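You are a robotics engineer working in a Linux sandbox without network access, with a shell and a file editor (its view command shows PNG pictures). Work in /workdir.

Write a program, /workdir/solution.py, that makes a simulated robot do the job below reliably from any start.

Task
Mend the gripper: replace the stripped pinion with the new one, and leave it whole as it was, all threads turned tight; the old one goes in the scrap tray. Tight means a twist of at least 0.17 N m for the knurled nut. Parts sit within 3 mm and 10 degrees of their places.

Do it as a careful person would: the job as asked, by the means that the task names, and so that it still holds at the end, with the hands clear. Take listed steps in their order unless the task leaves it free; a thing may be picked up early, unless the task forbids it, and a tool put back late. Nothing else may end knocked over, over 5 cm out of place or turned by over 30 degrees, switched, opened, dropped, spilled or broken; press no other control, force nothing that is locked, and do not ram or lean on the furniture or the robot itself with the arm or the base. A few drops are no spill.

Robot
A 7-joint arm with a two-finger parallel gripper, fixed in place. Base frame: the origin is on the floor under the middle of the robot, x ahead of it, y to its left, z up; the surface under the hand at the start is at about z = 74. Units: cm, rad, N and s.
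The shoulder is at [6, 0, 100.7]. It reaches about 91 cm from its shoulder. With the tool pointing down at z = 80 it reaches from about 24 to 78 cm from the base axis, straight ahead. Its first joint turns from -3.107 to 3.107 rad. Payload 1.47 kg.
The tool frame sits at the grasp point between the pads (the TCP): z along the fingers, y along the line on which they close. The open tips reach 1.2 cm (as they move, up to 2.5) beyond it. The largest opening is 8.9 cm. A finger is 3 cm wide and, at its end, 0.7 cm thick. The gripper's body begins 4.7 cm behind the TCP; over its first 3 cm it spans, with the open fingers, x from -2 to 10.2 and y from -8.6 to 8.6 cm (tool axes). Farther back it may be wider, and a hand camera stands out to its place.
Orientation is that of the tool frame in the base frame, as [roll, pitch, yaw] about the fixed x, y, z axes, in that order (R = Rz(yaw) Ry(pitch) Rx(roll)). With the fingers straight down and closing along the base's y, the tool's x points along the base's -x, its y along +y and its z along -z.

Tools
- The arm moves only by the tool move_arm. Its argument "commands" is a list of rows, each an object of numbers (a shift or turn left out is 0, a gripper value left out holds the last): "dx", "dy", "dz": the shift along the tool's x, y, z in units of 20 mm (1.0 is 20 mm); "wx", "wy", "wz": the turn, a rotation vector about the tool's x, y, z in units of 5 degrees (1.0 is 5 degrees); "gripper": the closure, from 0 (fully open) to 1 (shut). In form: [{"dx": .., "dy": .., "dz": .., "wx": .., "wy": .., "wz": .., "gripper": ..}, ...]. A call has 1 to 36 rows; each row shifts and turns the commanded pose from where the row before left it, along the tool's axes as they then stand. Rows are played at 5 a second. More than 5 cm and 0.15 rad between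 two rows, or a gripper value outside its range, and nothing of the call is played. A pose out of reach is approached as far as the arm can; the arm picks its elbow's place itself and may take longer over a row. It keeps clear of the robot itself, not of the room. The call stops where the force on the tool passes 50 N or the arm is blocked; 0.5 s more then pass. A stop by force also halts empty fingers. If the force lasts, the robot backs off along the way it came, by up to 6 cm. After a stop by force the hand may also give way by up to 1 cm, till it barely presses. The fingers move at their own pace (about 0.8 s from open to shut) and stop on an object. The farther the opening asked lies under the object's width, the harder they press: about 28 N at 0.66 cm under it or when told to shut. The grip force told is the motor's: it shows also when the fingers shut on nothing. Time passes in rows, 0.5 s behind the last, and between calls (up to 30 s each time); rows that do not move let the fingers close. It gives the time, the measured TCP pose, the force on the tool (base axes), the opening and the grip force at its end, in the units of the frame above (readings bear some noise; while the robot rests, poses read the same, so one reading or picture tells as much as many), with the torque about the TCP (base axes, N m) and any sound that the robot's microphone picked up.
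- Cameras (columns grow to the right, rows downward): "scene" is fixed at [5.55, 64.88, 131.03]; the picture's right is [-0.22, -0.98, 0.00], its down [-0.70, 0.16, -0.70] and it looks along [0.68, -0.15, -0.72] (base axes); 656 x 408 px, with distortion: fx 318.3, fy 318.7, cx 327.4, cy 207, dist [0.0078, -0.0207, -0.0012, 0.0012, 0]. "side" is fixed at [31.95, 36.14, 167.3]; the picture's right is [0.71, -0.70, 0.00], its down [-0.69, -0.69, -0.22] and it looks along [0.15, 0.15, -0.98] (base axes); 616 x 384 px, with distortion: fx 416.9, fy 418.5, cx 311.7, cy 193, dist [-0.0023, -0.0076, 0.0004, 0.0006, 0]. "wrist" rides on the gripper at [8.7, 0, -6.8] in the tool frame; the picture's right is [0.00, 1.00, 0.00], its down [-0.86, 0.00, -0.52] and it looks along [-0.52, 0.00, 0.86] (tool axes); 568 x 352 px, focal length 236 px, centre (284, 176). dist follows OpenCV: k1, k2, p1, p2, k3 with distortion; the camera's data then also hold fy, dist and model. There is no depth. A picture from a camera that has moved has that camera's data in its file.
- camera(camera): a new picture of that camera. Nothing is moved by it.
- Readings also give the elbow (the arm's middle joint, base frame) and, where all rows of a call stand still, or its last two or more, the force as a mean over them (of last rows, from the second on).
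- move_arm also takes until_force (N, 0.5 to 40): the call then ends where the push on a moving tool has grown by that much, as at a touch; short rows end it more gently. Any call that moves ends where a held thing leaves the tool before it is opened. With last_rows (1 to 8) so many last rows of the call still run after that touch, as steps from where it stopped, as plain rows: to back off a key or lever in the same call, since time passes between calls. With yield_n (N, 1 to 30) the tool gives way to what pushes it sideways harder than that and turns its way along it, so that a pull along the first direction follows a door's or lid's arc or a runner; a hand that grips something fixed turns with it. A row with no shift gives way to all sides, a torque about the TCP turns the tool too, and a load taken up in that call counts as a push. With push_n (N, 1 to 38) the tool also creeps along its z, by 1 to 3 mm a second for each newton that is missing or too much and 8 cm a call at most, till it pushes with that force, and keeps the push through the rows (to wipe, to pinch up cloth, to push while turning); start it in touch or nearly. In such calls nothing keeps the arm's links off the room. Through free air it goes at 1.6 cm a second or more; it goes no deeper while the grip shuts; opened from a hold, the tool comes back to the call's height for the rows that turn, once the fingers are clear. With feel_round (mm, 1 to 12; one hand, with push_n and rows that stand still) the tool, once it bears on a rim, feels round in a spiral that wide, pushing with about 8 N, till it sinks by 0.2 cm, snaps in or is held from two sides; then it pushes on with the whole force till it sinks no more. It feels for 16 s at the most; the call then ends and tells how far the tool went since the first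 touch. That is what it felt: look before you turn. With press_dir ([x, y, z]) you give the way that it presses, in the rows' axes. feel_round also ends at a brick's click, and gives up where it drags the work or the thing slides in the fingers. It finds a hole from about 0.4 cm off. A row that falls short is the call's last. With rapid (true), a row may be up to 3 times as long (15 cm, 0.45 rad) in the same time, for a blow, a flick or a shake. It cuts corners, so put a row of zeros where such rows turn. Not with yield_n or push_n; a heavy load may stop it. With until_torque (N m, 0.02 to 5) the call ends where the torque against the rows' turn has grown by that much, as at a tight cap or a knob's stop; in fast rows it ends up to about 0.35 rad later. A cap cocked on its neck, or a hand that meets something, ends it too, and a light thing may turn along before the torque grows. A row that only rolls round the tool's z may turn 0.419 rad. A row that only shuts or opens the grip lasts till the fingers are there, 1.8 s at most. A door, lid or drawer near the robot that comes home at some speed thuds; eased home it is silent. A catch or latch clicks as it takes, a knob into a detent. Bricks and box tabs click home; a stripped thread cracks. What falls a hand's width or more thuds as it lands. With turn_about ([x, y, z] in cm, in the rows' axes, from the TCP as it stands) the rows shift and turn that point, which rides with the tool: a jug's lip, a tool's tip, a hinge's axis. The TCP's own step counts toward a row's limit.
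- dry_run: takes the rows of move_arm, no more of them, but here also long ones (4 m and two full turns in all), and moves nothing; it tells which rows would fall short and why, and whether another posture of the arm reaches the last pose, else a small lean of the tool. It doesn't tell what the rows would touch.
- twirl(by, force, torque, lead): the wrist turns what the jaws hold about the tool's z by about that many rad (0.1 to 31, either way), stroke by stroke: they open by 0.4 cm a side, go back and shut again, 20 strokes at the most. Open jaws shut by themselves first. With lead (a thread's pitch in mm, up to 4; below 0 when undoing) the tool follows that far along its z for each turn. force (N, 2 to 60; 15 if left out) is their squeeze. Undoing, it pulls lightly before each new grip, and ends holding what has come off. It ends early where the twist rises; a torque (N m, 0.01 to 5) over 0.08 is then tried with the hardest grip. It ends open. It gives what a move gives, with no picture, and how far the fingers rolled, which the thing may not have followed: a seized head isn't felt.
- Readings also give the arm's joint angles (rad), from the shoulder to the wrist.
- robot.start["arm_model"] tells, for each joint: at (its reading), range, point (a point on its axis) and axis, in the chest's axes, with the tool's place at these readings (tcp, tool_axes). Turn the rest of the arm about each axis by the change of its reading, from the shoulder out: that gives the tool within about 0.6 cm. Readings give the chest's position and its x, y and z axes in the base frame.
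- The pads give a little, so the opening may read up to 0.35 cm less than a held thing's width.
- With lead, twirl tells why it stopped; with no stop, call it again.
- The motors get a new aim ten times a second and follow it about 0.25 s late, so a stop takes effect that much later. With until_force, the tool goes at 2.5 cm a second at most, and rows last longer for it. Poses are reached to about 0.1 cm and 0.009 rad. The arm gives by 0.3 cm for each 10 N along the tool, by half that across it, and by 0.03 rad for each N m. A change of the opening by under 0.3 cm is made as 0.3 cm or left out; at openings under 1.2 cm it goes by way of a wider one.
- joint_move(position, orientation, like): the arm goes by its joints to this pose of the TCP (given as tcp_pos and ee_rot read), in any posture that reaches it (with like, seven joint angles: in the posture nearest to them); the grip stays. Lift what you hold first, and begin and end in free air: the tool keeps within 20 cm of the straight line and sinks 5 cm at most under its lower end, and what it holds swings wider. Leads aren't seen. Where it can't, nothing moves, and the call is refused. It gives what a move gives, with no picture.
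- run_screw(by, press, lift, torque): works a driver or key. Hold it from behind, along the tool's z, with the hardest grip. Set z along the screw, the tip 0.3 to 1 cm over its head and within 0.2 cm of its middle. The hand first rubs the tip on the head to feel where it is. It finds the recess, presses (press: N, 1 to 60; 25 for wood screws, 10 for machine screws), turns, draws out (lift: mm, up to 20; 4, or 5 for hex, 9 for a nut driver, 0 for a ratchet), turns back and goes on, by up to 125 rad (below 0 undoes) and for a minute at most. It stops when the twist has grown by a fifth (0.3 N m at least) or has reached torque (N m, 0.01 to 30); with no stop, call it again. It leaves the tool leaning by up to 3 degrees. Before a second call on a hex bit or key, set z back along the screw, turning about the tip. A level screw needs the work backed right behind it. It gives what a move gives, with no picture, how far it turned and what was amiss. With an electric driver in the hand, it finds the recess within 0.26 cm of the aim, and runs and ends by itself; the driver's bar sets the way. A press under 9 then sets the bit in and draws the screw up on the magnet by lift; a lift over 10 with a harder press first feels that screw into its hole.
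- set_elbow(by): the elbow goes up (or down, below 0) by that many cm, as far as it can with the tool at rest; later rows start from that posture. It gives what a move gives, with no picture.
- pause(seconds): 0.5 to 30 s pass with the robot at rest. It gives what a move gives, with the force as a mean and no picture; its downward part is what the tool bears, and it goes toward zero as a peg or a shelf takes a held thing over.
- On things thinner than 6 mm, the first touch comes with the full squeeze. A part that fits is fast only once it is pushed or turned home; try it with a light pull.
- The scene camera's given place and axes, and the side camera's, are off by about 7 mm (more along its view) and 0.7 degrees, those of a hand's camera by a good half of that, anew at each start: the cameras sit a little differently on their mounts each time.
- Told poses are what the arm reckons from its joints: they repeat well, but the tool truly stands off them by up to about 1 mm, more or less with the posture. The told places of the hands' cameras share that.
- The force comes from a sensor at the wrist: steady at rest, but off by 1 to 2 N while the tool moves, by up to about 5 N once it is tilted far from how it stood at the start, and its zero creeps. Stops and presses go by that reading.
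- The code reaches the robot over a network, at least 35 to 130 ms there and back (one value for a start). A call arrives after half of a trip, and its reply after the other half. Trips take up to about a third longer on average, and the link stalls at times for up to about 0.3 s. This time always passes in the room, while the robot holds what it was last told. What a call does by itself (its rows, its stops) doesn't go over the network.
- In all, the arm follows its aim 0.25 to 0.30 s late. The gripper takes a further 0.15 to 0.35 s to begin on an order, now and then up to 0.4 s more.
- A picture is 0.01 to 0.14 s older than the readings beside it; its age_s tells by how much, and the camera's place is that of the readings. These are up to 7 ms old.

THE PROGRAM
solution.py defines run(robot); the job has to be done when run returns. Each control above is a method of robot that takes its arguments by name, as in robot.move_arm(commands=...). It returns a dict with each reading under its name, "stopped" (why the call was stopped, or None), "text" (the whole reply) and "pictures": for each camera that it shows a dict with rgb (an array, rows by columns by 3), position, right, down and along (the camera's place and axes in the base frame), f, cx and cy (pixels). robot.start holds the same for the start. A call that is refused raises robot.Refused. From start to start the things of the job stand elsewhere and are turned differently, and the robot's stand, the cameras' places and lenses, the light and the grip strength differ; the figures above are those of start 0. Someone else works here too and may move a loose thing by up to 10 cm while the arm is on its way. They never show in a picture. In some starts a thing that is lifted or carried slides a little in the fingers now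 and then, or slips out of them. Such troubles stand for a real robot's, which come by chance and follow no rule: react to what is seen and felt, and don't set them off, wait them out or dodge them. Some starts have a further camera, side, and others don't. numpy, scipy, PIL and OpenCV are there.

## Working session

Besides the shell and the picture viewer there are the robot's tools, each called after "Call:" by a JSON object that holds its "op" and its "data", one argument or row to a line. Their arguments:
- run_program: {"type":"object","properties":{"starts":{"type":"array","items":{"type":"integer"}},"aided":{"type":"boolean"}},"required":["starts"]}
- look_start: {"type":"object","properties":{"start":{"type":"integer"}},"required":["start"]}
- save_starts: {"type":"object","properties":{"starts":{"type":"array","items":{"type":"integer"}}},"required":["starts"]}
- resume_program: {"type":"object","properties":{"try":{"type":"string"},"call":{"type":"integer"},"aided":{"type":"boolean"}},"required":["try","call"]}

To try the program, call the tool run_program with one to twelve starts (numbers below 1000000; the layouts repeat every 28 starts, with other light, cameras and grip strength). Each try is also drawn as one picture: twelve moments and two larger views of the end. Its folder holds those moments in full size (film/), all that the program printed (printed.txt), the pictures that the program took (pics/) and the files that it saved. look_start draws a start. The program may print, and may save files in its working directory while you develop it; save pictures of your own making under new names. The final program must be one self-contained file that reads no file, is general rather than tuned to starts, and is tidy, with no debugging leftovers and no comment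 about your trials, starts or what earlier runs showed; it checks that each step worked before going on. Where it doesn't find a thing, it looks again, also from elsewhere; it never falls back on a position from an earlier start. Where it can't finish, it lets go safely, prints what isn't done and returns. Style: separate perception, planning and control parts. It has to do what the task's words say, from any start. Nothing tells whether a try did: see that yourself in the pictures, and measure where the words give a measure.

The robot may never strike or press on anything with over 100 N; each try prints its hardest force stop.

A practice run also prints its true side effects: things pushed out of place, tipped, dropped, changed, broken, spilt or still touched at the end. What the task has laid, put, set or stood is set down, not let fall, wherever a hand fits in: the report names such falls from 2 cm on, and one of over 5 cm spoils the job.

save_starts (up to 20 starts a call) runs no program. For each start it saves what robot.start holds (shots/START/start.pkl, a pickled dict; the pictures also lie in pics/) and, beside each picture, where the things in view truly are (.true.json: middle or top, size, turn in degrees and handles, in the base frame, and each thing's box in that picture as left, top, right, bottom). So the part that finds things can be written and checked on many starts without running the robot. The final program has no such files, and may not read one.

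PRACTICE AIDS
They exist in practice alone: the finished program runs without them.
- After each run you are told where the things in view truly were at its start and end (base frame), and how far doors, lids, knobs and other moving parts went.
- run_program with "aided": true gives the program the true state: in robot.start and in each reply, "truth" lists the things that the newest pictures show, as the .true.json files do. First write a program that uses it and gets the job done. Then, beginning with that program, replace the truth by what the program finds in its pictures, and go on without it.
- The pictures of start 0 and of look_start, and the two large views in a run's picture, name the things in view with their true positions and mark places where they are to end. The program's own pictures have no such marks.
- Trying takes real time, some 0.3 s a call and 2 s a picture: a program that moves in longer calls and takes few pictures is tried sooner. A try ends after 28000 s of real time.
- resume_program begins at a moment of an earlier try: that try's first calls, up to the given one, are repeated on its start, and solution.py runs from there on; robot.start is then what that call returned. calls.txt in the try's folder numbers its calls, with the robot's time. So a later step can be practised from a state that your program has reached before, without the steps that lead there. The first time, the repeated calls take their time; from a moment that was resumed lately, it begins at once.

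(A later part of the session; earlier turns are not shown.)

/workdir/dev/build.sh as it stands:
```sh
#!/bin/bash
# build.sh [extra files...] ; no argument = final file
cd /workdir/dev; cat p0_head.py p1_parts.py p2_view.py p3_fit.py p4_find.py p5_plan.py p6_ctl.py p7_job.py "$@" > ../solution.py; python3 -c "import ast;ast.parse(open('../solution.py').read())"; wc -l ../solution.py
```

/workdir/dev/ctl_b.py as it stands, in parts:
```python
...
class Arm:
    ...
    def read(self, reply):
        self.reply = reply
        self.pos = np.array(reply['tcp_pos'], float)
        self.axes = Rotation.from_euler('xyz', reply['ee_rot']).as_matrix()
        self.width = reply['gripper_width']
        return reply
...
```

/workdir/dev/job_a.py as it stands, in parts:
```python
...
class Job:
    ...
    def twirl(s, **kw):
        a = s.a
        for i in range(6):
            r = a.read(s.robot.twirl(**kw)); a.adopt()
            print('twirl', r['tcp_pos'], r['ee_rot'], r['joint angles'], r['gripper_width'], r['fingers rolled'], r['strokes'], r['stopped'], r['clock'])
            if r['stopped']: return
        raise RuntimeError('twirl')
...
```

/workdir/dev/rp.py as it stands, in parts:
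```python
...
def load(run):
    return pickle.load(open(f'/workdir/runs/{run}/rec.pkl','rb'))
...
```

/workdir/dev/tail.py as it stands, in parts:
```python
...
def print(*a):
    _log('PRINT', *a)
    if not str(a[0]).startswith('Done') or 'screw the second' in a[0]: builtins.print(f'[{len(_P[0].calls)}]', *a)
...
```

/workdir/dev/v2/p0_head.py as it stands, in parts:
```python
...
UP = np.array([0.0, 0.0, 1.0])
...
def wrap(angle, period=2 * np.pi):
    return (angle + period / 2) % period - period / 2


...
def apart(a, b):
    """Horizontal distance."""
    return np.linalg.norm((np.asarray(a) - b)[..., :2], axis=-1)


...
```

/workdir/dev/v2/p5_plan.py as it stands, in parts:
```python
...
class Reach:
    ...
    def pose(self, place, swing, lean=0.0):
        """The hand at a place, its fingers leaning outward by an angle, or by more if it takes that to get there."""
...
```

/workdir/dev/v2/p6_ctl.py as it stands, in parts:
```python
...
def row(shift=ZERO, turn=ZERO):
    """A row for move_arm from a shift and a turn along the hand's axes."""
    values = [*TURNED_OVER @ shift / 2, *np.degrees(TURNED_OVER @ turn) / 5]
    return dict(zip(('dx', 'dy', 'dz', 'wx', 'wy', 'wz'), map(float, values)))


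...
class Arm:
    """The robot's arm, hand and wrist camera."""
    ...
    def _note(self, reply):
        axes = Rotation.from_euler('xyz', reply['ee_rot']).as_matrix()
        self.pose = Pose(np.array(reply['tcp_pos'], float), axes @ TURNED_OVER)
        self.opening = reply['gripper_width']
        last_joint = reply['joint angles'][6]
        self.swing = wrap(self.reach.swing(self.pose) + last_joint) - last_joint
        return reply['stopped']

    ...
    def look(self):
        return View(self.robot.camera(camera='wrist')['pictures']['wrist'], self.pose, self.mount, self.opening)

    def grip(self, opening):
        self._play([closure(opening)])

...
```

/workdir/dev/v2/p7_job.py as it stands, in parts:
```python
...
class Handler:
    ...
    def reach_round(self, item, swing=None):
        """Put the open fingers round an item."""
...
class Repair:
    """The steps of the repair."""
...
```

Call:
{"op": "run_program", "data": {
  "starts": [1120,1121,1122,1123,1124,1125,1126,1127,1128,1129,1130,1131]
}}

```text
start 1120: the program ran to its end; ended at 689 s after 308 calls; force stops 0; side effects: none; picture: runs/025_start1120/film.png
truly, at the start (base frame, cm): gripper body middle [34.1, 55.3, 77.0], turned -42.0 degrees; pinion middle [46.0, 44.3, 75.5], turned -44.0 degrees; gripper cover middle [35.5, 56.8, 79.2], turned -42.0 degrees; knurled nut middle [31.4, 60.6, 79.4], turned -42.0 degrees; knurled nut middle [39.6, 53.1, 79.4], turned -42.0 degrees; stripped pinion middle [35.5, 56.8, 78.7], turned -42.0 degrees; scrap tray top [58.6, 36.7, 74.4], turned -161.0 degrees; scrap tray middle [58.6, 36.7, 75.4], turned -161.0 degrees; coil spring middle [75.7, 25.9, 76.7], turned -45.0 degrees
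truly, at the end (base frame, cm): gripper body middle [34.1, 55.2, 77.0], turned -42.0 degrees; pinion middle [35.5, 56.8, 78.7], turned -132.0 degrees; gripper cover middle [35.5, 56.8, 79.2], turned -43.0 degrees; knurled nut middle [31.3, 60.6, 79.4], turned -79.0 degrees; knurled nut middle [39.6, 53.0, 79.4], turned -63.0 degrees; stripped pinion middle [58.7, 36.4, 75.9], turned -71.0 degrees; scrap tray top [58.6, 36.7, 74.4], turned -161.0 degrees; yellow plug middle [18.0, 78.6, 74.6], turned -45.0 degrees; scrap tray middle [58.6, 36.7, 75.4], turned -161.0 degrees; gripper leaflet middle [66.6, 73.7, 87.3], turned -34.0 degrees; yellow air line middle [8.7, 73.0, 74.3]; yellow plug middle [14.2, 82.4, 74.6], turned -45.0 degrees; blue plug middle [9.9, 86.0, 74.6], turned -45.0 degrees
Done: take off the first nut.
Done: take off the second nut.
Done: take off the cover.
Done: put the stripped pinion in the scrap tray.
Done: fit the new pinion.
Done: put the cover back.
Done: screw the first nut tight.
Done: screw the second nut tight.

start 1121: the program ran to its end; ended at 647 s after 282 calls; force stops 0; side effects: none; picture: runs/025_start1121/film.png
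truly, at the start (base frame, cm): gripper body middle [29.4, 60.5, 77.0], turned -20.0 degrees; pinion middle [54.2, 31.3, 75.5], turned -119.0 degrees; gripper cover middle [30.2, 62.5, 79.2], turned -20.0 degrees; knurled nut middle [24.9, 64.4, 79.4], turned -20.0 degrees; knurled nut middle [35.4, 60.5, 79.4], turned -20.0 degrees; stripped pinion middle [30.2, 62.5, 78.7], turned -20.0 degrees; scrap tray top [53.5, 52.7, 74.4], turned -154.0 degrees
truly, at the end (base frame, cm): gripper body middle [29.4, 60.4, 77.0], turned -20.0 degrees; pinion middle [30.2, 62.4, 78.7], turned -169.0 degrees; gripper cover middle [30.2, 62.4, 79.2], turned -21.0 degrees; knurled nut middle [24.9, 64.4, 79.4], turned -39.0 degrees; knurled nut middle [35.4, 60.4, 79.4], turned -26.0 degrees; stripped pinion middle [53.0, 50.9, 75.9], turned 8.0 degrees; scrap tray top [53.5, 52.7, 74.4], turned -154.0 degrees; yellow plug middle [18.0, 78.6, 74.6], turned -45.0 degrees; yellow air line middle [8.7, 73.0, 74.3]; scrap tray middle [53.5, 52.7, 75.4], turned -154.0 degrees; yellow plug middle [14.2, 82.4, 74.6], turned -45.0 degrees; blue plug middle [9.9, 86.0, 74.6], turned -45.0 degrees; gripper leaflet middle [67.6, 71.6, 87.3], turned -57.0 degrees; blue air line middle [0.5, 80.4, 74.3]; blue plug middle [6.1, 89.8, 74.6], turned -45.0 degrees
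Done: take off the first nut.
Done: take off the second nut.
Done: take off the cover.
Done: put the stripped pinion in the scrap tray.
Done: fit the new pinion.
Done: put the cover back.
Done: screw the first nut tight.
Done: screw the second nut tight.

start 1122: the program ran to its end; ended at 737 s after 328 calls; force stops 0; side effects: none; picture: runs/025_start1122/film.png
truly, at the start (base frame, cm): gripper body middle [37.4, 57.1, 77.0], turned -24.0 degrees; pinion middle [65.0, 43.2, 75.5], turned -53.0 degrees; gripper cover middle [38.2, 59.1, 79.2], turned -24.0 degrees; knurled nut middle [33.1, 61.3, 79.4], turned -24.0 degrees; knurled nut middle [43.3, 56.8, 79.4], turned -24.0 degrees; stripped pinion middle [38.2, 59.1, 78.7], turned -24.0 degrees; scrap tray top [48.3, 34.0, 74.4], turned 164.0 degrees
truly, at the end (base frame, cm): gripper body middle [37.3, 57.1, 77.0], turned -24.0 degrees; pinion middle [38.2, 59.0, 78.7], turned -114.0 degrees; gripper cover middle [38.1, 58.9, 79.2], turned -24.0 degrees; knurled nut middle [33.0, 61.2, 79.4], turned -133.0 degrees; knurled nut middle [43.3, 56.7, 79.4], turned -26.0 degrees; stripped pinion middle [48.4, 34.2, 75.9], turned 89.0 degrees; scrap tray top [48.3, 34.0, 74.4], turned 164.0 degrees; yellow plug middle [21.6, 75.0, 74.6], turned -45.0 degrees; scrap tray middle [48.3, 34.0, 75.4], turned 164.0 degrees; yellow air line middle [12.2, 69.5, 74.3]; yellow plug middle [17.8, 78.9, 74.6], turned -45.0 degrees; gripper leaflet middle [74.2, 65.7, 87.3], turned -42.0 degrees; blue plug middle [13.4, 82.5, 74.6], turned -45.0 degrees; blue air line middle [4.1, 76.9, 74.3]; blue plug middle [9.6, 86.3, 74.6], turned -45.0 degrees
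Done: take off the first nut.
Done: take off the second nut.
Done: take off the cover.
Done: put the stripped pinion in the scrap tray.
Done: fit the new pinion.
Done: put the cover back.
Done: screw the first nut tight.
Done: screw the second nut tight.

start 1123: the program ran to its end; ended at 724 s after 312 calls; force stops 0; side effects: none; picture: runs/025_start1123/film.png
truly, at the start (base frame, cm): gripper body middle [40.4, 53.5, 77.0], turned -91.0 degrees; pinion middle [50.7, 34.3, 75.5], turned -67.0 degrees; gripper cover middle [42.5, 53.5, 79.2], turned -91.0 degrees; knurled nut middle [42.6, 59.1, 79.4], turned -91.0 degrees; knurled nut middle [42.4, 47.9, 79.4], turned -91.0 degrees; stripped pinion middle [42.5, 53.5, 78.7], turned -91.0 degrees; scrap tray top [42.1, 25.7, 74.4], turned -122.0 degrees; scrap tray middle [42.1, 25.7, 75.4], turned -122.0 degrees; yellow air line middle [5.1, 69.5, 74.3]; yellow plug middle [14.5, 75.0, 74.6], turned -45.0 degrees
truly, at the end (base frame, cm): gripper body middle [40.4, 53.5, 77.0], turned -91.0 degrees; pinion middle [42.5, 53.5, 78.7], turned 150.0 degrees; gripper cover middle [42.5, 53.5, 79.2], turned -91.0 degrees; knurled nut middle [42.6, 59.1, 79.4], turned -157.0 degrees; knurled nut middle [42.4, 47.9, 79.4], turned -158.0 degrees; stripped pinion middle [41.3, 25.5, 75.9], turned 17.0 degrees; scrap tray top [42.1, 25.7, 74.4], turned -122.0 degrees; gripper leaflet middle [60.6, 70.6, 87.3], turned -49.0 degrees; scrap tray middle [42.1, 25.7, 75.4], turned -122.0 degrees; yellow plug middle [14.5, 75.0, 74.6], turned -45.0 degrees
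Done: take off the first nut.
Done: take off the second nut.
Done: take off the cover.
Done: put the stripped pinion in the scrap tray.
Done: fit the new pinion.
Done: put the cover back.
Done: screw the first nut tight.
Done: screw the second nut tight.

start 1124: the program ran to its end; ended at 693 s after 300 calls; force stops 0; side effects: none; picture: runs/025_start1124/film.png
truly, at the start (base frame, cm): gripper body middle [47.8, 14.9, 77.0], turned -75.0 degrees; pinion middle [73.3, 5.1, 75.5], turned 47.0 degrees; gripper cover middle [49.8, 15.4, 79.2], turned -75.0 degrees; knurled nut middle [48.4, 20.8, 79.4], turned -75.0 degrees; knurled nut middle [51.3, 10.0, 79.4], turned -75.0 degrees; stripped pinion middle [49.8, 15.4, 78.7], turned -75.0 degrees; scrap tray top [60.0, -6.8, 74.4], turned -112.0 degrees; scrap tray middle [60.0, -6.8, 75.4], turned -112.0 degrees
truly, at the end (base frame, cm): gripper body middle [47.6, 14.9, 77.0], turned -74.0 degrees; pinion middle [49.6, 15.4, 78.7], turned -44.0 degrees; gripper cover middle [49.6, 15.5, 79.2], turned -74.0 degrees; knurled nut middle [48.2, 20.8, 79.4], turned -94.0 degrees; knurled nut middle [51.2, 10.0, 79.4], turned -89.0 degrees; stripped pinion middle [60.7, -7.7, 75.9], turned 34.0 degrees; scrap tray top [60.0, -6.8, 74.4], turned -112.0 degrees; scrap tray middle [60.0, -6.8, 75.4], turned -112.0 degrees; yellow plug middle [58.3, 47.8, 74.6], turned -90.0 degrees; yellow air line middle [47.7, 50.5, 74.3]; yellow plug middle [58.3, 53.2, 74.6], turned -90.0 degrees; gripper leaflet middle [91.1, 2.7, 87.3], turned -90.0 degrees
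Done: take off the first nut.
Done: take off the second nut.
Done: take off the cover.
Done: put the stripped pinion in the scrap tray.
Done: fit the new pinion.
Done: put the cover back.
Done: screw the first nut tight.
Done: screw the second nut tight.

start 1125: the program ran to its end; ended at 685 s after 298 calls; force stops 0; side effects: none; picture: runs/025_start1125/film.png
truly, at the start (base frame, cm): gripper body middle [30.6, 55.6, 77.0], turned -43.0 degrees; pinion middle [44.0, 47.9, 75.5], turned -104.0 degrees; gripper cover middle [32.0, 57.2, 79.2], turned -43.0 degrees; knurled nut middle [27.9, 61.0, 79.4], turned -43.0 degrees; knurled nut middle [36.1, 53.4, 79.4], turned -43.0 degrees; stripped pinion middle [32.0, 57.2, 78.7], turned -43.0 degrees; scrap tray top [57.8, 43.7, 74.4], turned -45.0 degrees; blue carriage middle [69.9, 17.5, 75.2], turned -57.0 degrees; coil spring middle [72.1, 29.4, 76.7], turned -45.0 degrees; scrap tray middle [57.8, 43.7, 75.4], turned -45.0 degrees; pink marker middle [79.2, 22.3, 80.8], turned -45.0 degrees; coil spring middle [75.5, 26.0, 76.7], turned -45.0 degrees; peg board middle [75.7, 25.8, 75.7], turned -45.0 degrees
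truly, at the end (base frame, cm): gripper body middle [30.5, 55.6, 77.0], turned -43.0 degrees; pinion middle [31.9, 57.2, 78.7], turned 167.0 degrees; gripper cover middle [31.9, 57.2, 79.2], turned -42.0 degrees; knurled nut middle [27.8, 60.9, 79.4], turned 105.0 degrees; knurled nut middle [36.1, 53.4, 79.4], turned -62.0 degrees; stripped pinion middle [57.6, 43.5, 75.9], turned -161.0 degrees; scrap tray top [57.8, 43.7, 74.4], turned -45.0 degrees; gripper leaflet middle [56.1, 76.6, 87.3], turned -44.0 degrees; scrap tray middle [57.8, 43.7, 75.4], turned -45.0 degrees; yellow plug middle [14.5, 82.1, 74.6], turned -45.0 degrees; yellow air line middle [5.1, 76.5, 74.3]; yellow plug middle [10.7, 85.9, 74.6], turned -45.0 degrees
Done: take off the first nut.
Done: take off the second nut.
Done: take off the cover.
Done: put the stripped pinion in the scrap tray.
Done: fit the new pinion.
Done: put the cover back.
Done: screw the first nut tight.
Done: screw the second nut tight.

start 1126: the program ran to its end; ended at 729 s after 318 calls; force stops 0; side effects: none; picture: runs/025_start1126/film.png
truly, at the start (base frame, cm): gripper body middle [38.6, 35.3, 77.0], turned 9.0 degrees; pinion middle [42.0, 17.7, 75.5], turned -76.0 degrees; gripper cover middle [38.3, 37.4, 79.2], turned 9.0 degrees; knurled nut middle [32.8, 36.5, 79.4], turned 9.0 degrees; knurled nut middle [43.9, 38.2, 79.4], turned 9.0 degrees; stripped pinion middle [38.3, 37.4, 78.7], turned 9.0 degrees; scrap tray top [53.7, 13.4, 74.4], turned 152.0 degrees; scrap tray middle [53.7, 13.4, 75.4], turned 152.0 degrees
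truly, at the end (base frame, cm): gripper body middle [38.6, 35.2, 77.0], turned 9.0 degrees; pinion middle [38.3, 37.3, 78.7], turned -81.0 degrees; gripper cover middle [38.3, 37.2, 79.2], turned 9.0 degrees; knurled nut middle [32.8, 36.4, 79.4], turned 45.0 degrees; knurled nut middle [43.8, 38.2, 79.4], turned 52.0 degrees; stripped pinion middle [53.8, 13.6, 75.9], turned 113.0 degrees; scrap tray top [53.7, 13.4, 74.4], turned 152.0 degrees; gripper leaflet middle [57.8, 59.4, 87.3], turned -36.0 degrees; scrap tray middle [53.7, 13.4, 75.4], turned 152.0 degrees; yellow plug middle [18.0, 64.4, 74.6], turned -45.0 degrees; yellow air line middle [8.7, 58.9, 74.3]; yellow plug middle [14.2, 68.3, 74.6], turned -45.0 degrees
Done: take off the first nut.
Done: take off the second nut.
Done: take off the cover.
Done: put the stripped pinion in the scrap tray.
Done: fit the new pinion.
Done: put the cover back.
Done: screw the first nut tight.
Done: screw the second nut tight.

start 1127: the program ran to its end; ended at 702 s after 310 calls; force stops 0; side effects: none; picture: runs/025_start1127/film.png
truly, at the start (base frame, cm): gripper body middle [45.3, 32.3, 77.0], turned -40.0 degrees; pinion middle [62.9, 16.3, 75.5], turned -46.0 degrees; gripper cover middle [46.6, 33.9, 79.2], turned -40.0 degrees; knurled nut middle [42.3, 37.5, 79.4], turned -40.0 degrees; knurled nut middle [50.9, 30.2, 79.4], turned -40.0 degrees; stripped pinion middle [46.6, 33.9, 78.7], turned -40.0 degrees; scrap tray top [68.4, 26.0, 74.4], turned -45.0 degrees; scrap tray middle [68.4, 26.0, 75.4], turned -45.0 degrees; gripper leaflet middle [70.0, 52.3, 87.3], turned -52.0 degrees
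truly, at the end (base frame, cm): gripper body middle [45.2, 32.2, 77.0], turned -40.0 degrees; pinion middle [46.5, 33.8, 78.7], turned -100.0 degrees; gripper cover middle [46.5, 33.8, 79.2], turned -40.0 degrees; knurled nut middle [42.3, 37.4, 79.4], turned -49.0 degrees; knurled nut middle [50.9, 30.2, 79.4], turned -33.0 degrees; stripped pinion middle [68.4, 26.9, 75.9], turned -20.0 degrees; scrap tray top [68.4, 26.0, 74.4], turned -45.0 degrees; scrap tray middle [68.4, 26.0, 75.4], turned -45.0 degrees; gripper leaflet middle [70.0, 52.3, 87.3], turned -52.0 degrees; yellow plug middle [25.1, 64.4, 74.6], turned -45.0 degrees
Done: take off the first nut.
Done: take off the second nut.
Done: take off the cover.
Done: put the stripped pinion in the scrap tray.
Done: fit the new pinion.
Done: put the cover back.
Done: screw the first nut tight.
Done: screw the second nut tight.

start 1128: the program ran to its end; ended at 732 s after 323 calls; force stops 0; side effects: none; picture: runs/025_start1128/film.png
truly, at the start (base frame, cm): gripper body middle [31.3, 44.7, 77.0], turned -14.0 degrees; pinion middle [44.3, 64.3, 75.5], turned 141.0 degrees; gripper cover middle [31.9, 46.7, 79.2], turned -14.0 degrees; knurled nut middle [26.4, 48.1, 79.4], turned -14.0 degrees; knurled nut middle [37.3, 45.4, 79.4], turned -14.0 degrees; stripped pinion middle [31.9, 46.7, 78.7], turned -14.0 degrees; scrap tray top [55.1, 46.2, 74.4], turned -56.0 degrees; yellow air line middle [5.1, 69.5, 74.3]; blue air line middle [-3.0, 76.9, 74.3]
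truly, at the end (base frame, cm): gripper body middle [31.3, 44.6, 77.0], turned -14.0 degrees; pinion middle [31.8, 46.6, 78.7], turned 46.0 degrees; gripper cover middle [31.8, 46.7, 79.2], turned -13.0 degrees; knurled nut middle [26.4, 48.0, 79.4], turned -19.0 degrees; knurled nut middle [37.3, 45.3, 79.4], turned -5.0 degrees; stripped pinion middle [55.5, 47.1, 75.9], turned -31.0 degrees; scrap tray top [55.1, 46.2, 74.4], turned -56.0 degrees; scrap tray middle [55.1, 46.2, 75.4], turned -56.0 degrees; yellow plug middle [14.5, 75.0, 74.6], turned -45.0 degrees; gripper leaflet middle [65.9, 66.6, 87.3], turned -44.0 degrees; yellow air line middle [5.1, 69.5, 74.3]; yellow plug middle [10.7, 78.9, 74.6], turned -45.0 degrees
Done: take off the first nut.
Done: take off the second nut.
Done: take off the cover.
Done: put the stripped pinion in the scrap tray.
Done: fit the new pinion.
Done: put the cover back.
Done: screw the first nut tight.
Done: screw the second nut tight.

start 1129: the program ran to its end; ended at 677 s after 299 calls; force stops 0; side effects: none; picture: runs/025_start1129/film.png
truly, at the start (base frame, cm): gripper body middle [40.6, 47.3, 77.0], turned -58.0 degrees; pinion middle [60.2, 21.1, 75.5], turned 173.0 degrees; gripper cover middle [42.3, 48.4, 79.2], turned -58.0 degrees; knurled nut middle [39.4, 53.2, 79.4], turned -58.0 degrees; knurled nut middle [45.3, 43.7, 79.4], turned -58.0 degrees; stripped pinion middle [42.3, 48.4, 78.7], turned -58.0 degrees; scrap tray top [63.0, 34.9, 74.4], turned 130.0 degrees; yellow air line middle [12.2, 62.4, 74.3]; yellow plug middle [21.6, 68.0, 74.6], turned -45.0 degrees
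truly, at the end (base frame, cm): gripper body middle [40.5, 47.3, 77.0], turned -58.0 degrees; pinion middle [42.3, 48.4, 78.7], turned 92.0 degrees; gripper cover middle [42.3, 48.4, 79.2], turned -58.0 degrees; knurled nut middle [39.3, 53.1, 79.4], turned -98.0 degrees; knurled nut middle [45.2, 43.6, 79.4], turned -87.0 degrees; stripped pinion middle [63.0, 35.5, 75.9], turned -76.0 degrees; scrap tray top [63.0, 34.9, 74.4], turned 130.0 degrees; gripper leaflet middle [70.2, 58.6, 87.3], turned -39.0 degrees; scrap tray middle [63.0, 34.9, 75.4], turned 130.0 degrees; yellow plug middle [21.6, 68.0, 74.6], turned -45.0 degrees; yellow air line middle [12.2, 62.4, 74.3]; yellow plug middle [17.8, 71.8, 74.6], turned -45.0 degrees; blue plug middle [13.4, 75.4, 74.6], turned -45.0 degrees
Done: take off the first nut.
Done: take off the second nut.
Done: take off the cover.
Done: put the stripped pinion in the scrap tray.
Done: fit the new pinion.
Done: put the cover back.
Done: screw the first nut tight.
Done: screw the second nut tight.

start 1130: the program ran to its end; ended at 709 s after 318 calls; force stops 0; side effects: none; picture: runs/025_start1130/film.png
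truly, at the start (base frame, cm): gripper body middle [42.8, 40.2, 77.0], turned -42.0 degrees; pinion middle [46.4, 23.3, 75.5], turned 45.0 degrees; gripper cover middle [44.2, 41.7, 79.2], turned -42.0 degrees; knurled nut middle [40.0, 45.5, 79.4], turned -42.0 degrees; knurled nut middle [48.4, 38.0, 79.4], turned -42.0 degrees; stripped pinion middle [44.2, 41.7, 78.7], turned -42.0 degrees; scrap tray top [61.4, 33.1, 74.4], turned -45.0 degrees; scrap tray middle [61.4, 33.1, 75.4], turned -45.0 degrees
truly, at the end (base frame, cm): gripper body middle [42.7, 40.1, 77.0], turned -42.0 degrees; pinion middle [44.1, 41.7, 78.7], turned -41.0 degrees; gripper cover middle [44.1, 41.7, 79.2], turned -41.0 degrees; knurled nut middle [39.9, 45.4, 79.4], turned -59.0 degrees; knurled nut middle [48.3, 37.9, 79.4], turned -51.0 degrees; stripped pinion middle [61.1, 32.9, 75.9], turned -151.0 degrees; scrap tray top [61.4, 33.1, 74.4], turned -45.0 degrees; scrap tray middle [61.4, 33.1, 75.4], turned -45.0 degrees; gripper leaflet middle [61.0, 67.3, 87.3], turned -32.0 degrees; coil spring middle [75.7, 18.8, 76.7], turned -45.0 degrees; yellow plug middle [18.0, 71.5, 74.6], turned -45.0 degrees
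Done: take off the first nut.
Done: take off the second nut.
Done: take off the cover.
Done: put the stripped pinion in the scrap tray.
Done: fit the new pinion.
Done: put the cover back.
Done: screw the first nut tight.
Done: screw the second nut tight.

start 1131: the program ran to its end; ended at 714 s after 325 calls; force stops 0; side effects: none; picture: runs/025_start1131/film.png
truly, at the start (base frame, cm): gripper body middle [43.0, 53.3, 77.0], turned -42.0 degrees; pinion middle [54.4, 45.7, 75.5], turned 11.0 degrees; gripper cover middle [44.4, 54.9, 79.2], turned -42.0 degrees; knurled nut middle [40.2, 58.6, 79.4], turned -42.0 degrees; knurled nut middle [48.6, 51.2, 79.4], turned -42.0 degrees; stripped pinion middle [44.4, 54.9, 78.7], turned -42.0 degrees; scrap tray top [68.4, 40.2, 74.4], turned -45.0 degrees; scrap tray middle [68.4, 40.2, 75.4], turned -45.0 degrees
truly, at the end (base frame, cm): gripper body middle [43.0, 53.3, 77.0], turned -41.0 degrees; pinion middle [44.4, 54.8, 78.7], turned -71.0 degrees; gripper cover middle [44.4, 54.9, 79.2], turned -41.0 degrees; knurled nut middle [40.2, 58.6, 79.4], turned -67.0 degrees; knurled nut middle [48.6, 51.2, 79.4], turned -58.0 degrees; stripped pinion middle [67.8, 40.7, 75.9], turned -24.0 degrees; scrap tray top [68.5, 40.2, 74.4], turned -45.0 degrees; gripper leaflet middle [67.9, 68.7, 87.3], turned -39.0 degrees; scrap tray middle [68.5, 40.2, 75.4], turned -45.0 degrees; yellow plug middle [25.1, 78.6, 74.6], turned -45.0 degrees; yellow air line middle [15.7, 73.0, 74.3]; yellow plug middle [21.3, 82.4, 74.6], turned -45.0 degrees
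Done: take off the first nut.
Done: take off the second nut.
Done: take off the cover.
Looking for the stripped pinion.
Done: put the stripped pinion in the scrap tray.
Done: fit the new pinion.
Done: put the cover back.
Done: screw the first nut tight.
Done: screw the second nut tight.
```

```bash
cd /workdir/dev; python3 - <<'E'
import pickle
st,calls=pickle.load(open('/workdir/runs/024_start101/rec.pkl','rb'))
for n,k,r in calls:
    if n=='twirl': print(k, r['text'][:700],'\n')
E
cat > x4.py <<'E'

# ---- tightness test (development only)
_withdraw = Repair.withdraw
def _test(s):
    arm, h = s.arm, s.handler
    for nut in s.scene.nuts:
        def yaw():
            arm.look(); return min((t for t in _P[0].truth if t['name'] == 'knurled nut'), key=lambda t: apart(t['centre'], nut.pose.p))['yaw']
        h.reach_round(nut, swing=0.0); y0 = yaw(); arm.grip(0)
        t0 = arm.robot.pause(seconds=1)['torque'][2]; out = []
        for step in (-0.01,) * 8:
            r = arm.robot.move_arm(commands=[row(turn=step * UP), row(), row(), row()]); arm._note(r); out.append((round(r['torque'][2] - t0, 2), yaw() - y0))
            if abs(out[-1][0]) > 0.19: break
        back = []
        for step in (0.015,) * 12:
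            r = arm.robot.move_arm(commands=[row(turn=step * UP), row(), row(), row()]); arm._note(r); back.append((round(r['torque'][2] - t0, 2), yaw() - y0))
        print('tighten', out, 'loosen', back); arm.grip(4)
    _withdraw(s)
Repair.withdraw = _test
E
./build.sh tail.py x4.py
```

```text
{'by': 20, 'force': 20, 'lead': 1.0, 'torque': 0.25} clock: 517.6
tcp_pos: [42.69, 53.88, 81.42]
ee_rot: [3.138, -0.005, 0.801]
contact_force: [0.9, -0.1, 0.3]
mean force: [0.99, -0.03, 0.28]
torque: [0.01, 0.14, -0.01]
gripper_width: 3.63
grasp_force: 0.1
joint angles: [0.963, 0.782, 0.017, 1.351, -0.019, 1.005, 0.183]
elbow: [19.92, 20.11, 117.8]
chest position: [0.0, 0.02, 100.71]
chest axes: [[1.0, 0.0, 0.0], [0.0, 1.0, 0.0], [0.0, 0.0, 1.0]]
fingers rolled: 6.004
strokes: 4
stopped: the twist at the wrist rose to the torque asked for 

{'by': 20, 'force': 20, 'lead': 1.0, 'torque': 0.25} clock: 671.0
tcp_pos: [35.68, 62.65, 81.45]
ee_rot: [3.138, -0.007, 0.96]
contact_force: [1.3, -0.4, 0.7]
mean force: [1.35, -0.29, 0.85]
torque: [0.05, 0.2, 0.0]
gripper_width: 3.63
grasp_force: 0.0
joint angles: [1.051, 0.974, 0.148, 1.019, -0.14, 1.15, 0.23]
elbow: [18.8, 23.9, 112.88]
chest position: [0.0, 0.02, 100.71]
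chest axes: [[1.0, 0.0, 0.0], [0.0, 1.0, 0.0], [0.0, 0.0, 1.0]]
fingers rolled: 5.829
strokes: 4
stopped: the twist at the wrist rose to the torque asked for 

1650 ../solution.py
```

Call:
{"op": "run_program", "data": {
  "starts": [202,215],
  "aided": true
}}

```text
start 202: the program ran to its end; ended at 811 s after 437 calls; force stops 0; side effects: none; picture: runs/026_start202/film.png
truly, at the start (base frame, cm): gripper body middle [38.6, 35.3, 77.0], turned 9.0 degrees; pinion middle [42.0, 17.7, 75.5], turned -76.0 degrees; gripper cover middle [38.3, 37.4, 79.2], turned 9.0 degrees; knurled nut middle [32.8, 36.5, 79.4], turned 9.0 degrees; knurled nut middle [43.9, 38.2, 79.4], turned 9.0 degrees; stripped pinion middle [38.3, 37.4, 78.7], turned 9.0 degrees; scrap tray top [53.7, 13.4, 74.4], turned 152.0 degrees; yellow plug middle [18.0, 64.4, 74.6], turned -45.0 degrees; yellow air line middle [8.7, 58.9, 74.3]; yellow plug middle [14.2, 68.3, 74.6], turned -45.0 degrees; gripper leaflet middle [57.8, 59.4, 87.3], turned -36.0 degrees; blue plug middle [9.9, 71.9, 74.6], turned -45.0 degrees; blue air line middle [0.5, 66.3, 74.3]
truly, at the end (base frame, cm): gripper body middle [38.6, 35.3, 77.0], turned 9.0 degrees; pinion middle [38.3, 37.3, 78.7], turned -81.0 degrees; gripper cover middle [38.3, 37.4, 79.2], turned 9.0 degrees; knurled nut middle [32.8, 36.5, 79.4], turned 52.0 degrees; knurled nut middle [43.8, 38.2, 79.4], turned -69.0 degrees; stripped pinion middle [53.0, 13.3, 75.9], turned 19.0 degrees; scrap tray top [53.7, 13.4, 74.4], turned 152.0 degrees; gripper leaflet middle [57.8, 59.4, 87.3], turned -36.0 degrees; scrap tray middle [53.7, 13.4, 75.4], turned 152.0 degrees; yellow plug middle [18.0,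 64.4, 74.6], turned -45.0 degrees; yellow air line middle [8.7, 58.9, 74.3]; yellow plug middle [14.2, 68.3, 74.6], turned -45.0 degrees
[209] felt
[324] Done: screw the second nut tight.
[379] tighten [(0.1, 0.0), (0.12, 0.0), (0.12, 0.0), (0.14, 0.0), (0.1, 0.0), (0.09, -1.0), (0.07, -1.0), (0.02, -1.0)] loosen [(-0.14, 0.0), (-0.13, 0.0), (-0.13, 0.0), (-0.18, 1.0), (-0.12, 1.0), (-0.08, 2.0), (-0.13, 2.0), (-0.07, 2.0), (-0.06, 3.0), (-0.09, 3.0), (-0.13, 3.0), (-0.08, 4.0)]
[432] tighten [(0.05, 0.0), (0.1, -1.0), (0.1, -1.0), (0.07, -1.0), (0.11, -2.0), (0.12, -2.0), (0.07, -2.0), (0.06, -2.0)] loosen [(-0.1, -2.0), (-0.08, -2.0), (-0.16, -1.0), (-0.1, -1.0), (-0.13, -1.0), (-0.13, -1.0), (-0.13, 0.0), (-0.11, 0.0), (-0.15, 0.0), (-0.12, 1.0), (-0.11, 1.0), (-0.1, 1.0)]

start 215: the program ran to its end; ended at 777 s after 420 calls; force stops 0; side effects: none; picture: runs/026_start215/film.png
truly, at the start (base frame, cm): gripper body middle [45.6, 41.3, 77.0], turned 3.0 degrees; pinion middle [58.5, 30.7, 75.5], turned -72.0 degrees; gripper cover middle [45.5, 43.4, 79.2], turned 3.0 degrees; knurled nut middle [39.9, 43.2, 79.4], turned 3.0 degrees; knurled nut middle [51.1, 43.7, 79.4], turned 3.0 degrees; stripped pinion middle [45.5, 43.4, 78.7], turned 3.0 degrees; scrap tray top [68.4, 26.0, 74.4], turned -45.0 degrees
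truly, at the end (base frame, cm): gripper body middle [45.6, 41.3, 77.0], turned 3.0 degrees; pinion middle [45.4, 43.4, 78.7], turned -87.0 degrees; gripper cover middle [45.4, 43.4, 79.2], turned 3.0 degrees; knurled nut middle [39.9, 43.1, 79.4], turned 78.0 degrees; knurled nut middle [51.1, 43.7, 79.4], turned 40.0 degrees; stripped pinion middle [68.7, 27.1, 75.9], turned 15.0 degrees; scrap tray top [68.4, 26.0, 74.4], turned -45.0 degrees; gripper leaflet middle [68.4, 61.2, 87.3], turned -44.0 degrees; scrap tray middle [68.4, 26.0, 75.4], turned -45.0 degrees; yellow plug middle [25.1, 64.4, 74.6], turned -45.0 degrees; yellow air line middle [15.7, 58.9, 74.3]; yellow plug middle [21.3, 68.3, 74.6], turned -45.0 degrees
[192] felt
[310] Done: screw the second nut tight.
[363] tighten [(0.11, 0.0), (0.1, -1.0), (0.16, -1.0), (0.15, -1.0), (0.11, -1.0), (0.09, -2.0), (0.09, -2.0), (0.11, -2.0)] loosen [(-0.12, -2.0), (-0.16, -1.0), (-0.12, -1.0), (-0.12, -1.0), (-0.06, -1.0), (-0.09, -1.0), (-0.11, -1.0), (-0.1, 0.0), (-0.08, 0.0), (-0.05, 0.0), (-0.13, 0.0), (-0.1, 0.0)]
[415] tighten [(0.16, 0.0), (0.08, -1.0), (0.05, -1.0), (0.11, -1.0), (0.02, -2.0), (0.06, -2.0), (0.06, -2.0), (0.02, -2.0)] loosen [(-0.08, -2.0), (-0.11, -2.0), (-0.13, -2.0), (-0.11, -1.0), (-0.1, -1.0), (-0.06, -1.0), (-0.12, -1.0), (-0.11, 0.0), (-0.11, 0.0), (-0.05, 0.0), (-0.09, 0.0), (-0.09, 0.0)]
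```

```bash
cd /workdir/dev; cat > x4.py <<'E'

# ---- tightness test (development only)
_withdraw = Repair.withdraw
def _measure(s, nut, sign, limits):
    arm, h = s.arm, s.handler
    def yaw():
        arm.look(); T = _P[0].truth
        return min((t for t in T if t['name'] == 'knurled nut'), key=lambda t: apart(t['centre'], nut.pose.p))['yaw'], [t for t in T if t['name'] == 'gripper cover'][0]['yaw']
    h.reach_round(nut, swing=-sign * 0.5); y0 = np.array(yaw()); out = []
    for limit in limits:
        arm.grip(0); a = arm.pose.yaw
        r = arm.robot.move_arm(commands=[row(turn=sign * 0.015 * UP)] * 24, until_torque=limit); arm._note(r)
        turned = np.degrees(wrap(arm.pose.yaw - a)); arm.grip(3.6)
        out.append(f"{limit}: {'stop' if r['stopped'] else 'NO'} hand {turned:.1f} T {r['torque'][2]} nut,cover {(np.array(yaw()) - y0).tolist()}")
        if not r['stopped']: break
    print('tighten' if sign < 0 else 'loosen', ' | '.join(out))
def _test(s):
    _measure(s, s.scene.nuts[0], -1, (0.12, 0.17, 0.2, 0.25, 0.3))
    _measure(s, s.scene.nuts[1], 1, (0.08, 0.12, 0.17, 0.2, 0.25, 0.3))
    _withdraw(s)
Repair.withdraw = _test
_steps = Repair.steps
def _first(s):
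    _measure(s, s.scene.nuts[0], -1, (0.12, 0.17, 0.2, 0.25))
    _measure(s, s.scene.nuts[1], 1, (0.08, 0.12, 0.17, 0.2, 0.25, 0.3))
    return _steps(s)
Repair.steps = _first
E
./build.sh tail.py x4.py
```

```text
1658 ../solution.py
```

Call:
{"op": "run_program", "data": {
  "starts": [202,215],
  "aided": true
}}

```text
start 202: the program ran to its end; ended at 856 s after 432 calls; force stops 0; side effects: none; picture: runs/027_start202/film.png
truly, at the start (base frame, cm): gripper body middle [38.6, 35.3, 77.0], turned 9.0 degrees; pinion middle [42.0, 17.7, 75.5], turned -76.0 degrees; gripper cover middle [38.3, 37.4, 79.2], turned 9.0 degrees; knurled nut middle [32.8, 36.5, 79.4], turned 9.0 degrees; knurled nut middle [43.9, 38.2, 79.4], turned 9.0 degrees; stripped pinion middle [38.3, 37.4, 78.7], turned 9.0 degrees; scrap tray top [53.7, 13.4, 74.4], turned 152.0 degrees; yellow plug middle [18.0, 64.4, 74.6], turned -45.0 degrees; yellow air line middle [8.7, 58.9, 74.3]; yellow plug middle [14.2, 68.3, 74.6], turned -45.0 degrees; gripper leaflet middle [57.8, 59.4, 87.3], turned -36.0 degrees; blue plug middle [9.9, 71.9, 74.6], turned -45.0 degrees; blue air line middle [0.5, 66.3, 74.3]
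truly, at the end (base frame, cm): gripper body middle [38.6, 35.3, 77.0], turned 9.0 degrees; pinion middle [38.3, 37.3, 78.7], turned -81.0 degrees; gripper cover middle [38.3, 37.3, 79.2], turned 10.0 degrees; knurled nut middle [32.8, 36.4, 79.4], turned 65.0 degrees; knurled nut middle [43.8, 38.2, 79.4], turned 23.0 degrees; stripped pinion middle [53.8, 13.5, 75.9], turned 113.0 degrees; scrap tray top [53.7, 13.4, 74.4], turned 152.0 degrees; gripper leaflet middle [57.8, 59.4, 87.3], turned -36.0 degrees; scrap tray middle [53.7, 13.4, 75.4], turned 152.0 degrees; yellow plug middle [18.0, 64.4, 74.6], turned -45.0 degrees; yellow air line middle [8.7, 58.9, 74.3]; yellow plug middle [14.2, 68.3, 74.6], turned -45.0 degrees
[54] tighten 0.12: stop hand -2.3 T -0.02 nut,cover [-2.0, 0.0] | 0.17: stop hand -6.4 T -0.01 nut,cover [-9.0, 0.0] | 0.2: stop hand -7.5 T -0.05 nut,cover [-16.0, 0.0] | 0.25: NO hand -20.3 T 0.07 nut,cover [-18.0, 0.0]
[72] loosen 0.08: NO hand 20.7 T -0.01 nut,cover [21.0, 0.0]
[359] Done: screw the second nut tight.
[392] tighten 0.12: stop hand -3.3 T -0.04 nut,cover [0.0, 0.0] | 0.17: stop hand -2.2 T 0.01 nut,cover [0.0, 0.0] | 0.2: stop hand -1.0 T -0.09 nut,cover [0.0, 0.0] | 0.25: stop hand -1.2 T -0.05 nut,cover [0.0, 0.0] | 0.3: stop hand -2.8 T -0.01 nut,cover [-1.0, 0.0]
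[428] loosen 0.08: stop hand 0.2 T 0.12 nut,cover [0.0, 0.0] | 0.12: stop hand 0.2 T 0.14 nut,cover [0.0, 0.0] | 0.17: stop hand 0.5 T 0.09 nut,cover [0.0, 0.0] | 0.2: stop hand 0.5 T 0.11 nut,cover [1.0, 0.0] | 0.25: stop hand 0.5 T 0.12 nut,cover [1.0, 0.0] | 0.3: NO hand 20.6 T -0.03 nut,cover [3.0, 0.0]

start 215: the program ran to its end; ended at 825 s after 427 calls; force stops 0; side effects: none; picture: runs/027_start215/film.png
truly, at the start (base frame, cm): gripper body middle [45.6, 41.3, 77.0], turned 3.0 degrees; pinion middle [58.5, 30.7, 75.5], turned -72.0 degrees; gripper cover middle [45.5, 43.4, 79.2], turned 3.0 degrees; knurled nut middle [39.9, 43.2, 79.4], turned 3.0 degrees; knurled nut middle [51.1, 43.7, 79.4], turned 3.0 degrees; stripped pinion middle [45.5, 43.4, 78.7], turned 3.0 degrees; scrap tray top [68.4, 26.0, 74.4], turned -45.0 degrees
truly, at the end (base frame, cm): gripper body middle [45.6, 41.3, 77.0], turned 3.0 degrees; pinion middle [45.5, 43.4, 78.7], turned -87.0 degrees; gripper cover middle [45.5, 43.4, 79.2], turned 3.0 degrees; knurled nut middle [39.9, 43.1, 79.4], turned -63.0 degrees; knurled nut middle [51.0, 43.7, 79.4], turned 10.0 degrees; stripped pinion middle [68.6, 25.9, 75.9], turned 17.0 degrees; scrap tray top [68.4, 26.0, 74.4], turned -45.0 degrees; gripper leaflet middle [68.4, 61.2, 87.3], turned -44.0 degrees; scrap tray middle [68.4, 26.0, 75.4], turned -45.0 degrees; yellow plug middle [25.1, 64.4, 74.6], turned -45.0 degrees; yellow air line middle [15.7, 58.9, 74.3]; yellow plug middle [21.3, 68.3, 74.6], turned -45.0 degrees
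[51] tighten 0.12: stop hand -1.6 T -0.06 nut,cover [-2.0, 0.0] | 0.17: stop hand -7.2 T -0.08 nut,cover [-9.0, 0.0] | 0.2: stop hand -5.0 T -0.04 nut,cover [-14.0, 0.0] | 0.25: stop hand -4.1 T -0.06 nut,cover [-19.0, 0.0]
[69] loosen 0.08: stop hand 0.6 T 0.07 nut,cover [1.0, 0.0] | 0.12: NO hand 20.2 T 0.01 nut,cover [22.0, 0.0]
[220] felt
[354] Done: screw the second nut tight.
[385] tighten 0.12: stop hand -0.6 T -0.12 nut,cover [1.0, 0.0] | 0.17: stop hand -0.4 T -0.12 nut,cover [1.0, 0.0] | 0.2: stop hand -0.5 T -0.05 nut,cover [1.0, 0.0] | 0.25: stop hand -18.1 T -0.06 nut,cover [0.0, 0.0] | 0.3: stop hand -2.1 T -0.09 nut,cover [-1.0, 0.0]
[423] loosen 0.08: stop hand 0.2 T 0.13 nut,cover [0.0, 0.0] | 0.12: stop hand 0.7 T 0.13 nut,cover [0.0, 0.0] | 0.17: stop hand 0.3 T 0.14 nut,cover [0.0, 0.0] | 0.2: stop hand 0.6 T 0.15 nut,cover [0.0, 0.0] | 0.25: stop hand 0.7 T 0.02 nut,cover [1.0, 0.0] | 0.3: NO hand 20.2 T -0.06 nut,cover [19.0, 0.0]
```

```bash
cd /workdir/dev; grep -il "crack" ../runs/0[12]*/log.txt | head; python3 - <<'E'
import pickle,glob,numpy as np
out=[]
for f in sorted(glob.glob('/workdir/runs/02[2467]_*/rec.pkl')):
    st,calls=pickle.load(open(f,'rb'))
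    g=[r['grasp_force'] for n,k,r in calls if n=='move_arm' and 2.2<r['gripper_width']<2.5]
    out.append((round(float(np.median(g)),1),f.split('/')[-2],[(r['strokes'],r['stopped'][-12:]) for n,k,r in calls if n=='twirl']))
for o in sorted(out): print(o)
E
cat > x5.py <<'E'

TIGHT = 0.6
def _tw(s, torque):
    for _ in range(2):
        r = s.robot.twirl(by=20, force=20, lead=1.0, torque=torque); s._note(r); print(r['text'][r['text'].index('fingers rolled'):].replace('\n', '; '))
    r = s.robot.twirl(by=20, force=20, lead=1.0, torque=0.2); s._note(r); print('0.2:', r['text'][r['text'].index('fingers rolled'):].replace('\n', '; '))
    return True
Arm.twirl_tight = _tw
E
./build.sh tail.py x5.py
```

```text
(27.8, '022_start3', [(4, 'ue asked for'), (4, 'ue asked for')])
(27.8, '027_start202', [(4, 'ue asked for'), (4, 'ue asked for')])
(27.9, '022_start0', [(4, 'ue asked for'), (4, 'ue asked for')])
(27.9, '022_start10', [(4, 'ue asked for'), (4, 'ue asked for')])
(27.9, '022_start17', [(4, 'ue asked for'), (4, 'ue asked for')])
(27.9, '022_start18', [(4, 'ue asked for'), (4, 'ue asked for')])
(27.9, '022_start20', [(4, 'ue asked for'), (4, 'ue asked for')])
(27.9, '022_start25', [(4, 'ue asked for'), (4, 'ue asked for')])
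(27.9, '022_start27', [(5, 'ue asked for'), (4, 'ue asked for')])
(27.9, '022_start6', [(4, 'ue asked for'), (4, 'ue asked for')])
(27.9, '022_start7', [(4, 'ue asked for'), (4, 'ue asked for')])
(27.9, '024_start100', [(4, 'ue asked for'), (4, 'ue asked for')])
(27.9, '024_start101', [(4, 'ue asked for'), (4, 'ue asked for')])
(27.9, '024_start102', [(4, 'ue asked for'), (4, 'ue asked for')])
(27.9, '024_start103', [(4, 'ue asked for'), (4, 'ue asked for')])
(27.9, '024_start104', [(4, 'ue asked for'), (4, 'ue asked for')])
(27.9, '024_start105', [(4, 'ue asked for'), (4, 'ue asked for')])
(27.9, '024_start106', [(4, 'ue asked for'), (4, 'ue asked for')])
(27.9, '024_start107', [(4, 'ue asked for'), (4, 'ue asked for')])
(27.9, '024_start108', [(4, 'ue asked for'), (4, 'ue asked for')])
(27.9, '024_start109', [(4, 'ue asked for'), (4, 'ue asked for')])
(27.9, '024_start110', [(5, 'ue asked for'), (4, 'ue asked for')])
(27.9, '024_start111', [(4, 'ue asked for'), (4, 'ue asked for')])
(27.9, '026_start202', [(4, 'ue asked for'), (4, 'ue asked for')])
(27.9, '026_start215', [(4, 'ue asked for'), (4, 'ue asked for')])
(27.9, '027_start215', [(4, 'ue asked for'), (4, 'ue asked for')])
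(28.0, '022_start12', [(4, 'ue asked for'), (4, 'ue asked for')])
(28.0, '022_start5', [])
1639 ../solution.py
```

Call:
{"op": "run_program", "data": {
  "starts": [202],
  "aided": true
}}

```text
start 202: the program ran to its end; ended at 859 s after 321 calls; force stops 0; side effects: none; picture: runs/028_start202/film.png
truly, at the start (base frame, cm): gripper body middle [38.6, 35.3, 77.0], turned 9.0 degrees; pinion middle [42.0, 17.7, 75.5], turned -76.0 degrees; gripper cover middle [38.3, 37.4, 79.2], turned 9.0 degrees; knurled nut middle [32.8, 36.5, 79.4], turned 9.0 degrees; knurled nut middle [43.9, 38.2, 79.4], turned 9.0 degrees; stripped pinion middle [38.3, 37.4, 78.7], turned 9.0 degrees; scrap tray top [53.7, 13.4, 74.4], turned 152.0 degrees; yellow plug middle [18.0, 64.4, 74.6], turned -45.0 degrees; yellow air line middle [8.7, 58.9, 74.3]; yellow plug middle [14.2, 68.3, 74.6], turned -45.0 degrees; gripper leaflet middle [57.8, 59.4, 87.3], turned -36.0 degrees; blue plug middle [9.9, 71.9, 74.6], turned -45.0 degrees; blue air line middle [0.5, 66.3, 74.3]
truly, at the end (base frame, cm): gripper body middle [38.6, 35.3, 77.0], turned 9.0 degrees; pinion middle [38.3, 37.3, 78.7], turned -82.0 degrees; gripper cover middle [38.3, 37.3, 79.2], turned 9.0 degrees; knurled nut middle [32.8, 36.5, 79.4], turned -93.0 degrees; knurled nut middle [43.8, 38.2, 79.4], turned 51.0 degrees; stripped pinion middle [53.8, 13.6, 75.9], turned 113.0 degrees; scrap tray top [53.7, 13.4, 74.4], turned 152.0 degrees; gripper leaflet middle [57.8, 59.4, 87.3], turned -36.0 degrees; scrap tray middle [53.7, 13.4, 75.4], turned 152.0 degrees; yellow plug middle [18.0, 64.4, 74.6], turned -45.0 degrees; yellow air line middle [8.7, 58.9, 74.3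]; yellow plug middle [14.2, 68.3, 74.6], turned -45.0 degrees
[255] fingers rolled: 6.964; strokes: 4; stopped: it turns too hard, or the strokes slip, at about 0.37 N m
[256] fingers rolled: 10.507; strokes: 8; stopped: it turns too hard, or the strokes slip, at about 0.36 N m
[257] 0.2: fingers rolled: 0.367; strokes: 2; stopped: the twist at the wrist rose to the torque asked for
[313] fingers rolled: 8.063; strokes: 5; stopped: it turns too hard, or the strokes slip, at about 0.37 N m
[314] fingers rolled: 2.653; strokes: 4; stopped: it turns too hard, or the strokes slip, at about 0.35 N m
[315] 0.2: fingers rolled: 0.262; strokes: 2; stopped: the twist at the wrist rose to the torque asked for
[318] Done: screw the second nut tight.
```

```bash
cd /workdir; cp dev/v2/solution.py solution.py; cmp dev/v2/solution.py solution.py && echo same; wc solution.py; cat dev/build.sh; ls dev; python -c "import ast;ast.parse(open('solution.py').read());print('ok')"
```

```text
same
 1561  8311 71373 solution.py
#!/bin/bash
# build.sh [extra files...] ; no argument = final file
cd /workdir/dev; cat p0_head.py p1_parts.py p2_view.py p3_fit.py p4_find.py p5_plan.py p6_ctl.py p7_job.py "$@" > ../solution.py; python3 -c "import ast;ast.parse(open('../solution.py').read())"; wc -l ../solution.py
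at.py
build.sh
cal.pkl
chk.py
ctl_a.py
ctl_b.py
data.py
e1.py
e2.py
e3.py
e4.py
e5.py
e6.py
e7.py
e8.py
e9.py
ed.py
ide.py
idt.py
ins.py
job_a.py
job_b.py
lg.py
lib0.py
lib1.py
mont.py
nuts.pkl
old
p0_head.py
p1_parts.py
p2_view.py
p3_fit.py
p4_find.py
p5_plan.py
p6_ctl.py
p7_job.py
pl.py
qs.py
redo.py
rp.py
sheet.py
sol020.py
sol021.py
sol022.py
sol023.py
sol024.py
t1.py
t10.py
t11.py
t12.py
t13.py
t2.py
t20.py
t21.py
t22.py
t23.py
t24.py
t25.py
t26.py
t27.py
t28.py
t29.py
t3.py
t4.py
t5.py
t6.py
t7.py
t8.py
t9.py
tail.py
u1.py
u10.py
u2.py
u3.py
u4.py
u5.py
u6.py
u7.py
u8.py
u9.py
v1
v2
vw.py
x1.py
x2.py
x3.py
x4.py
x5.py
ok
```

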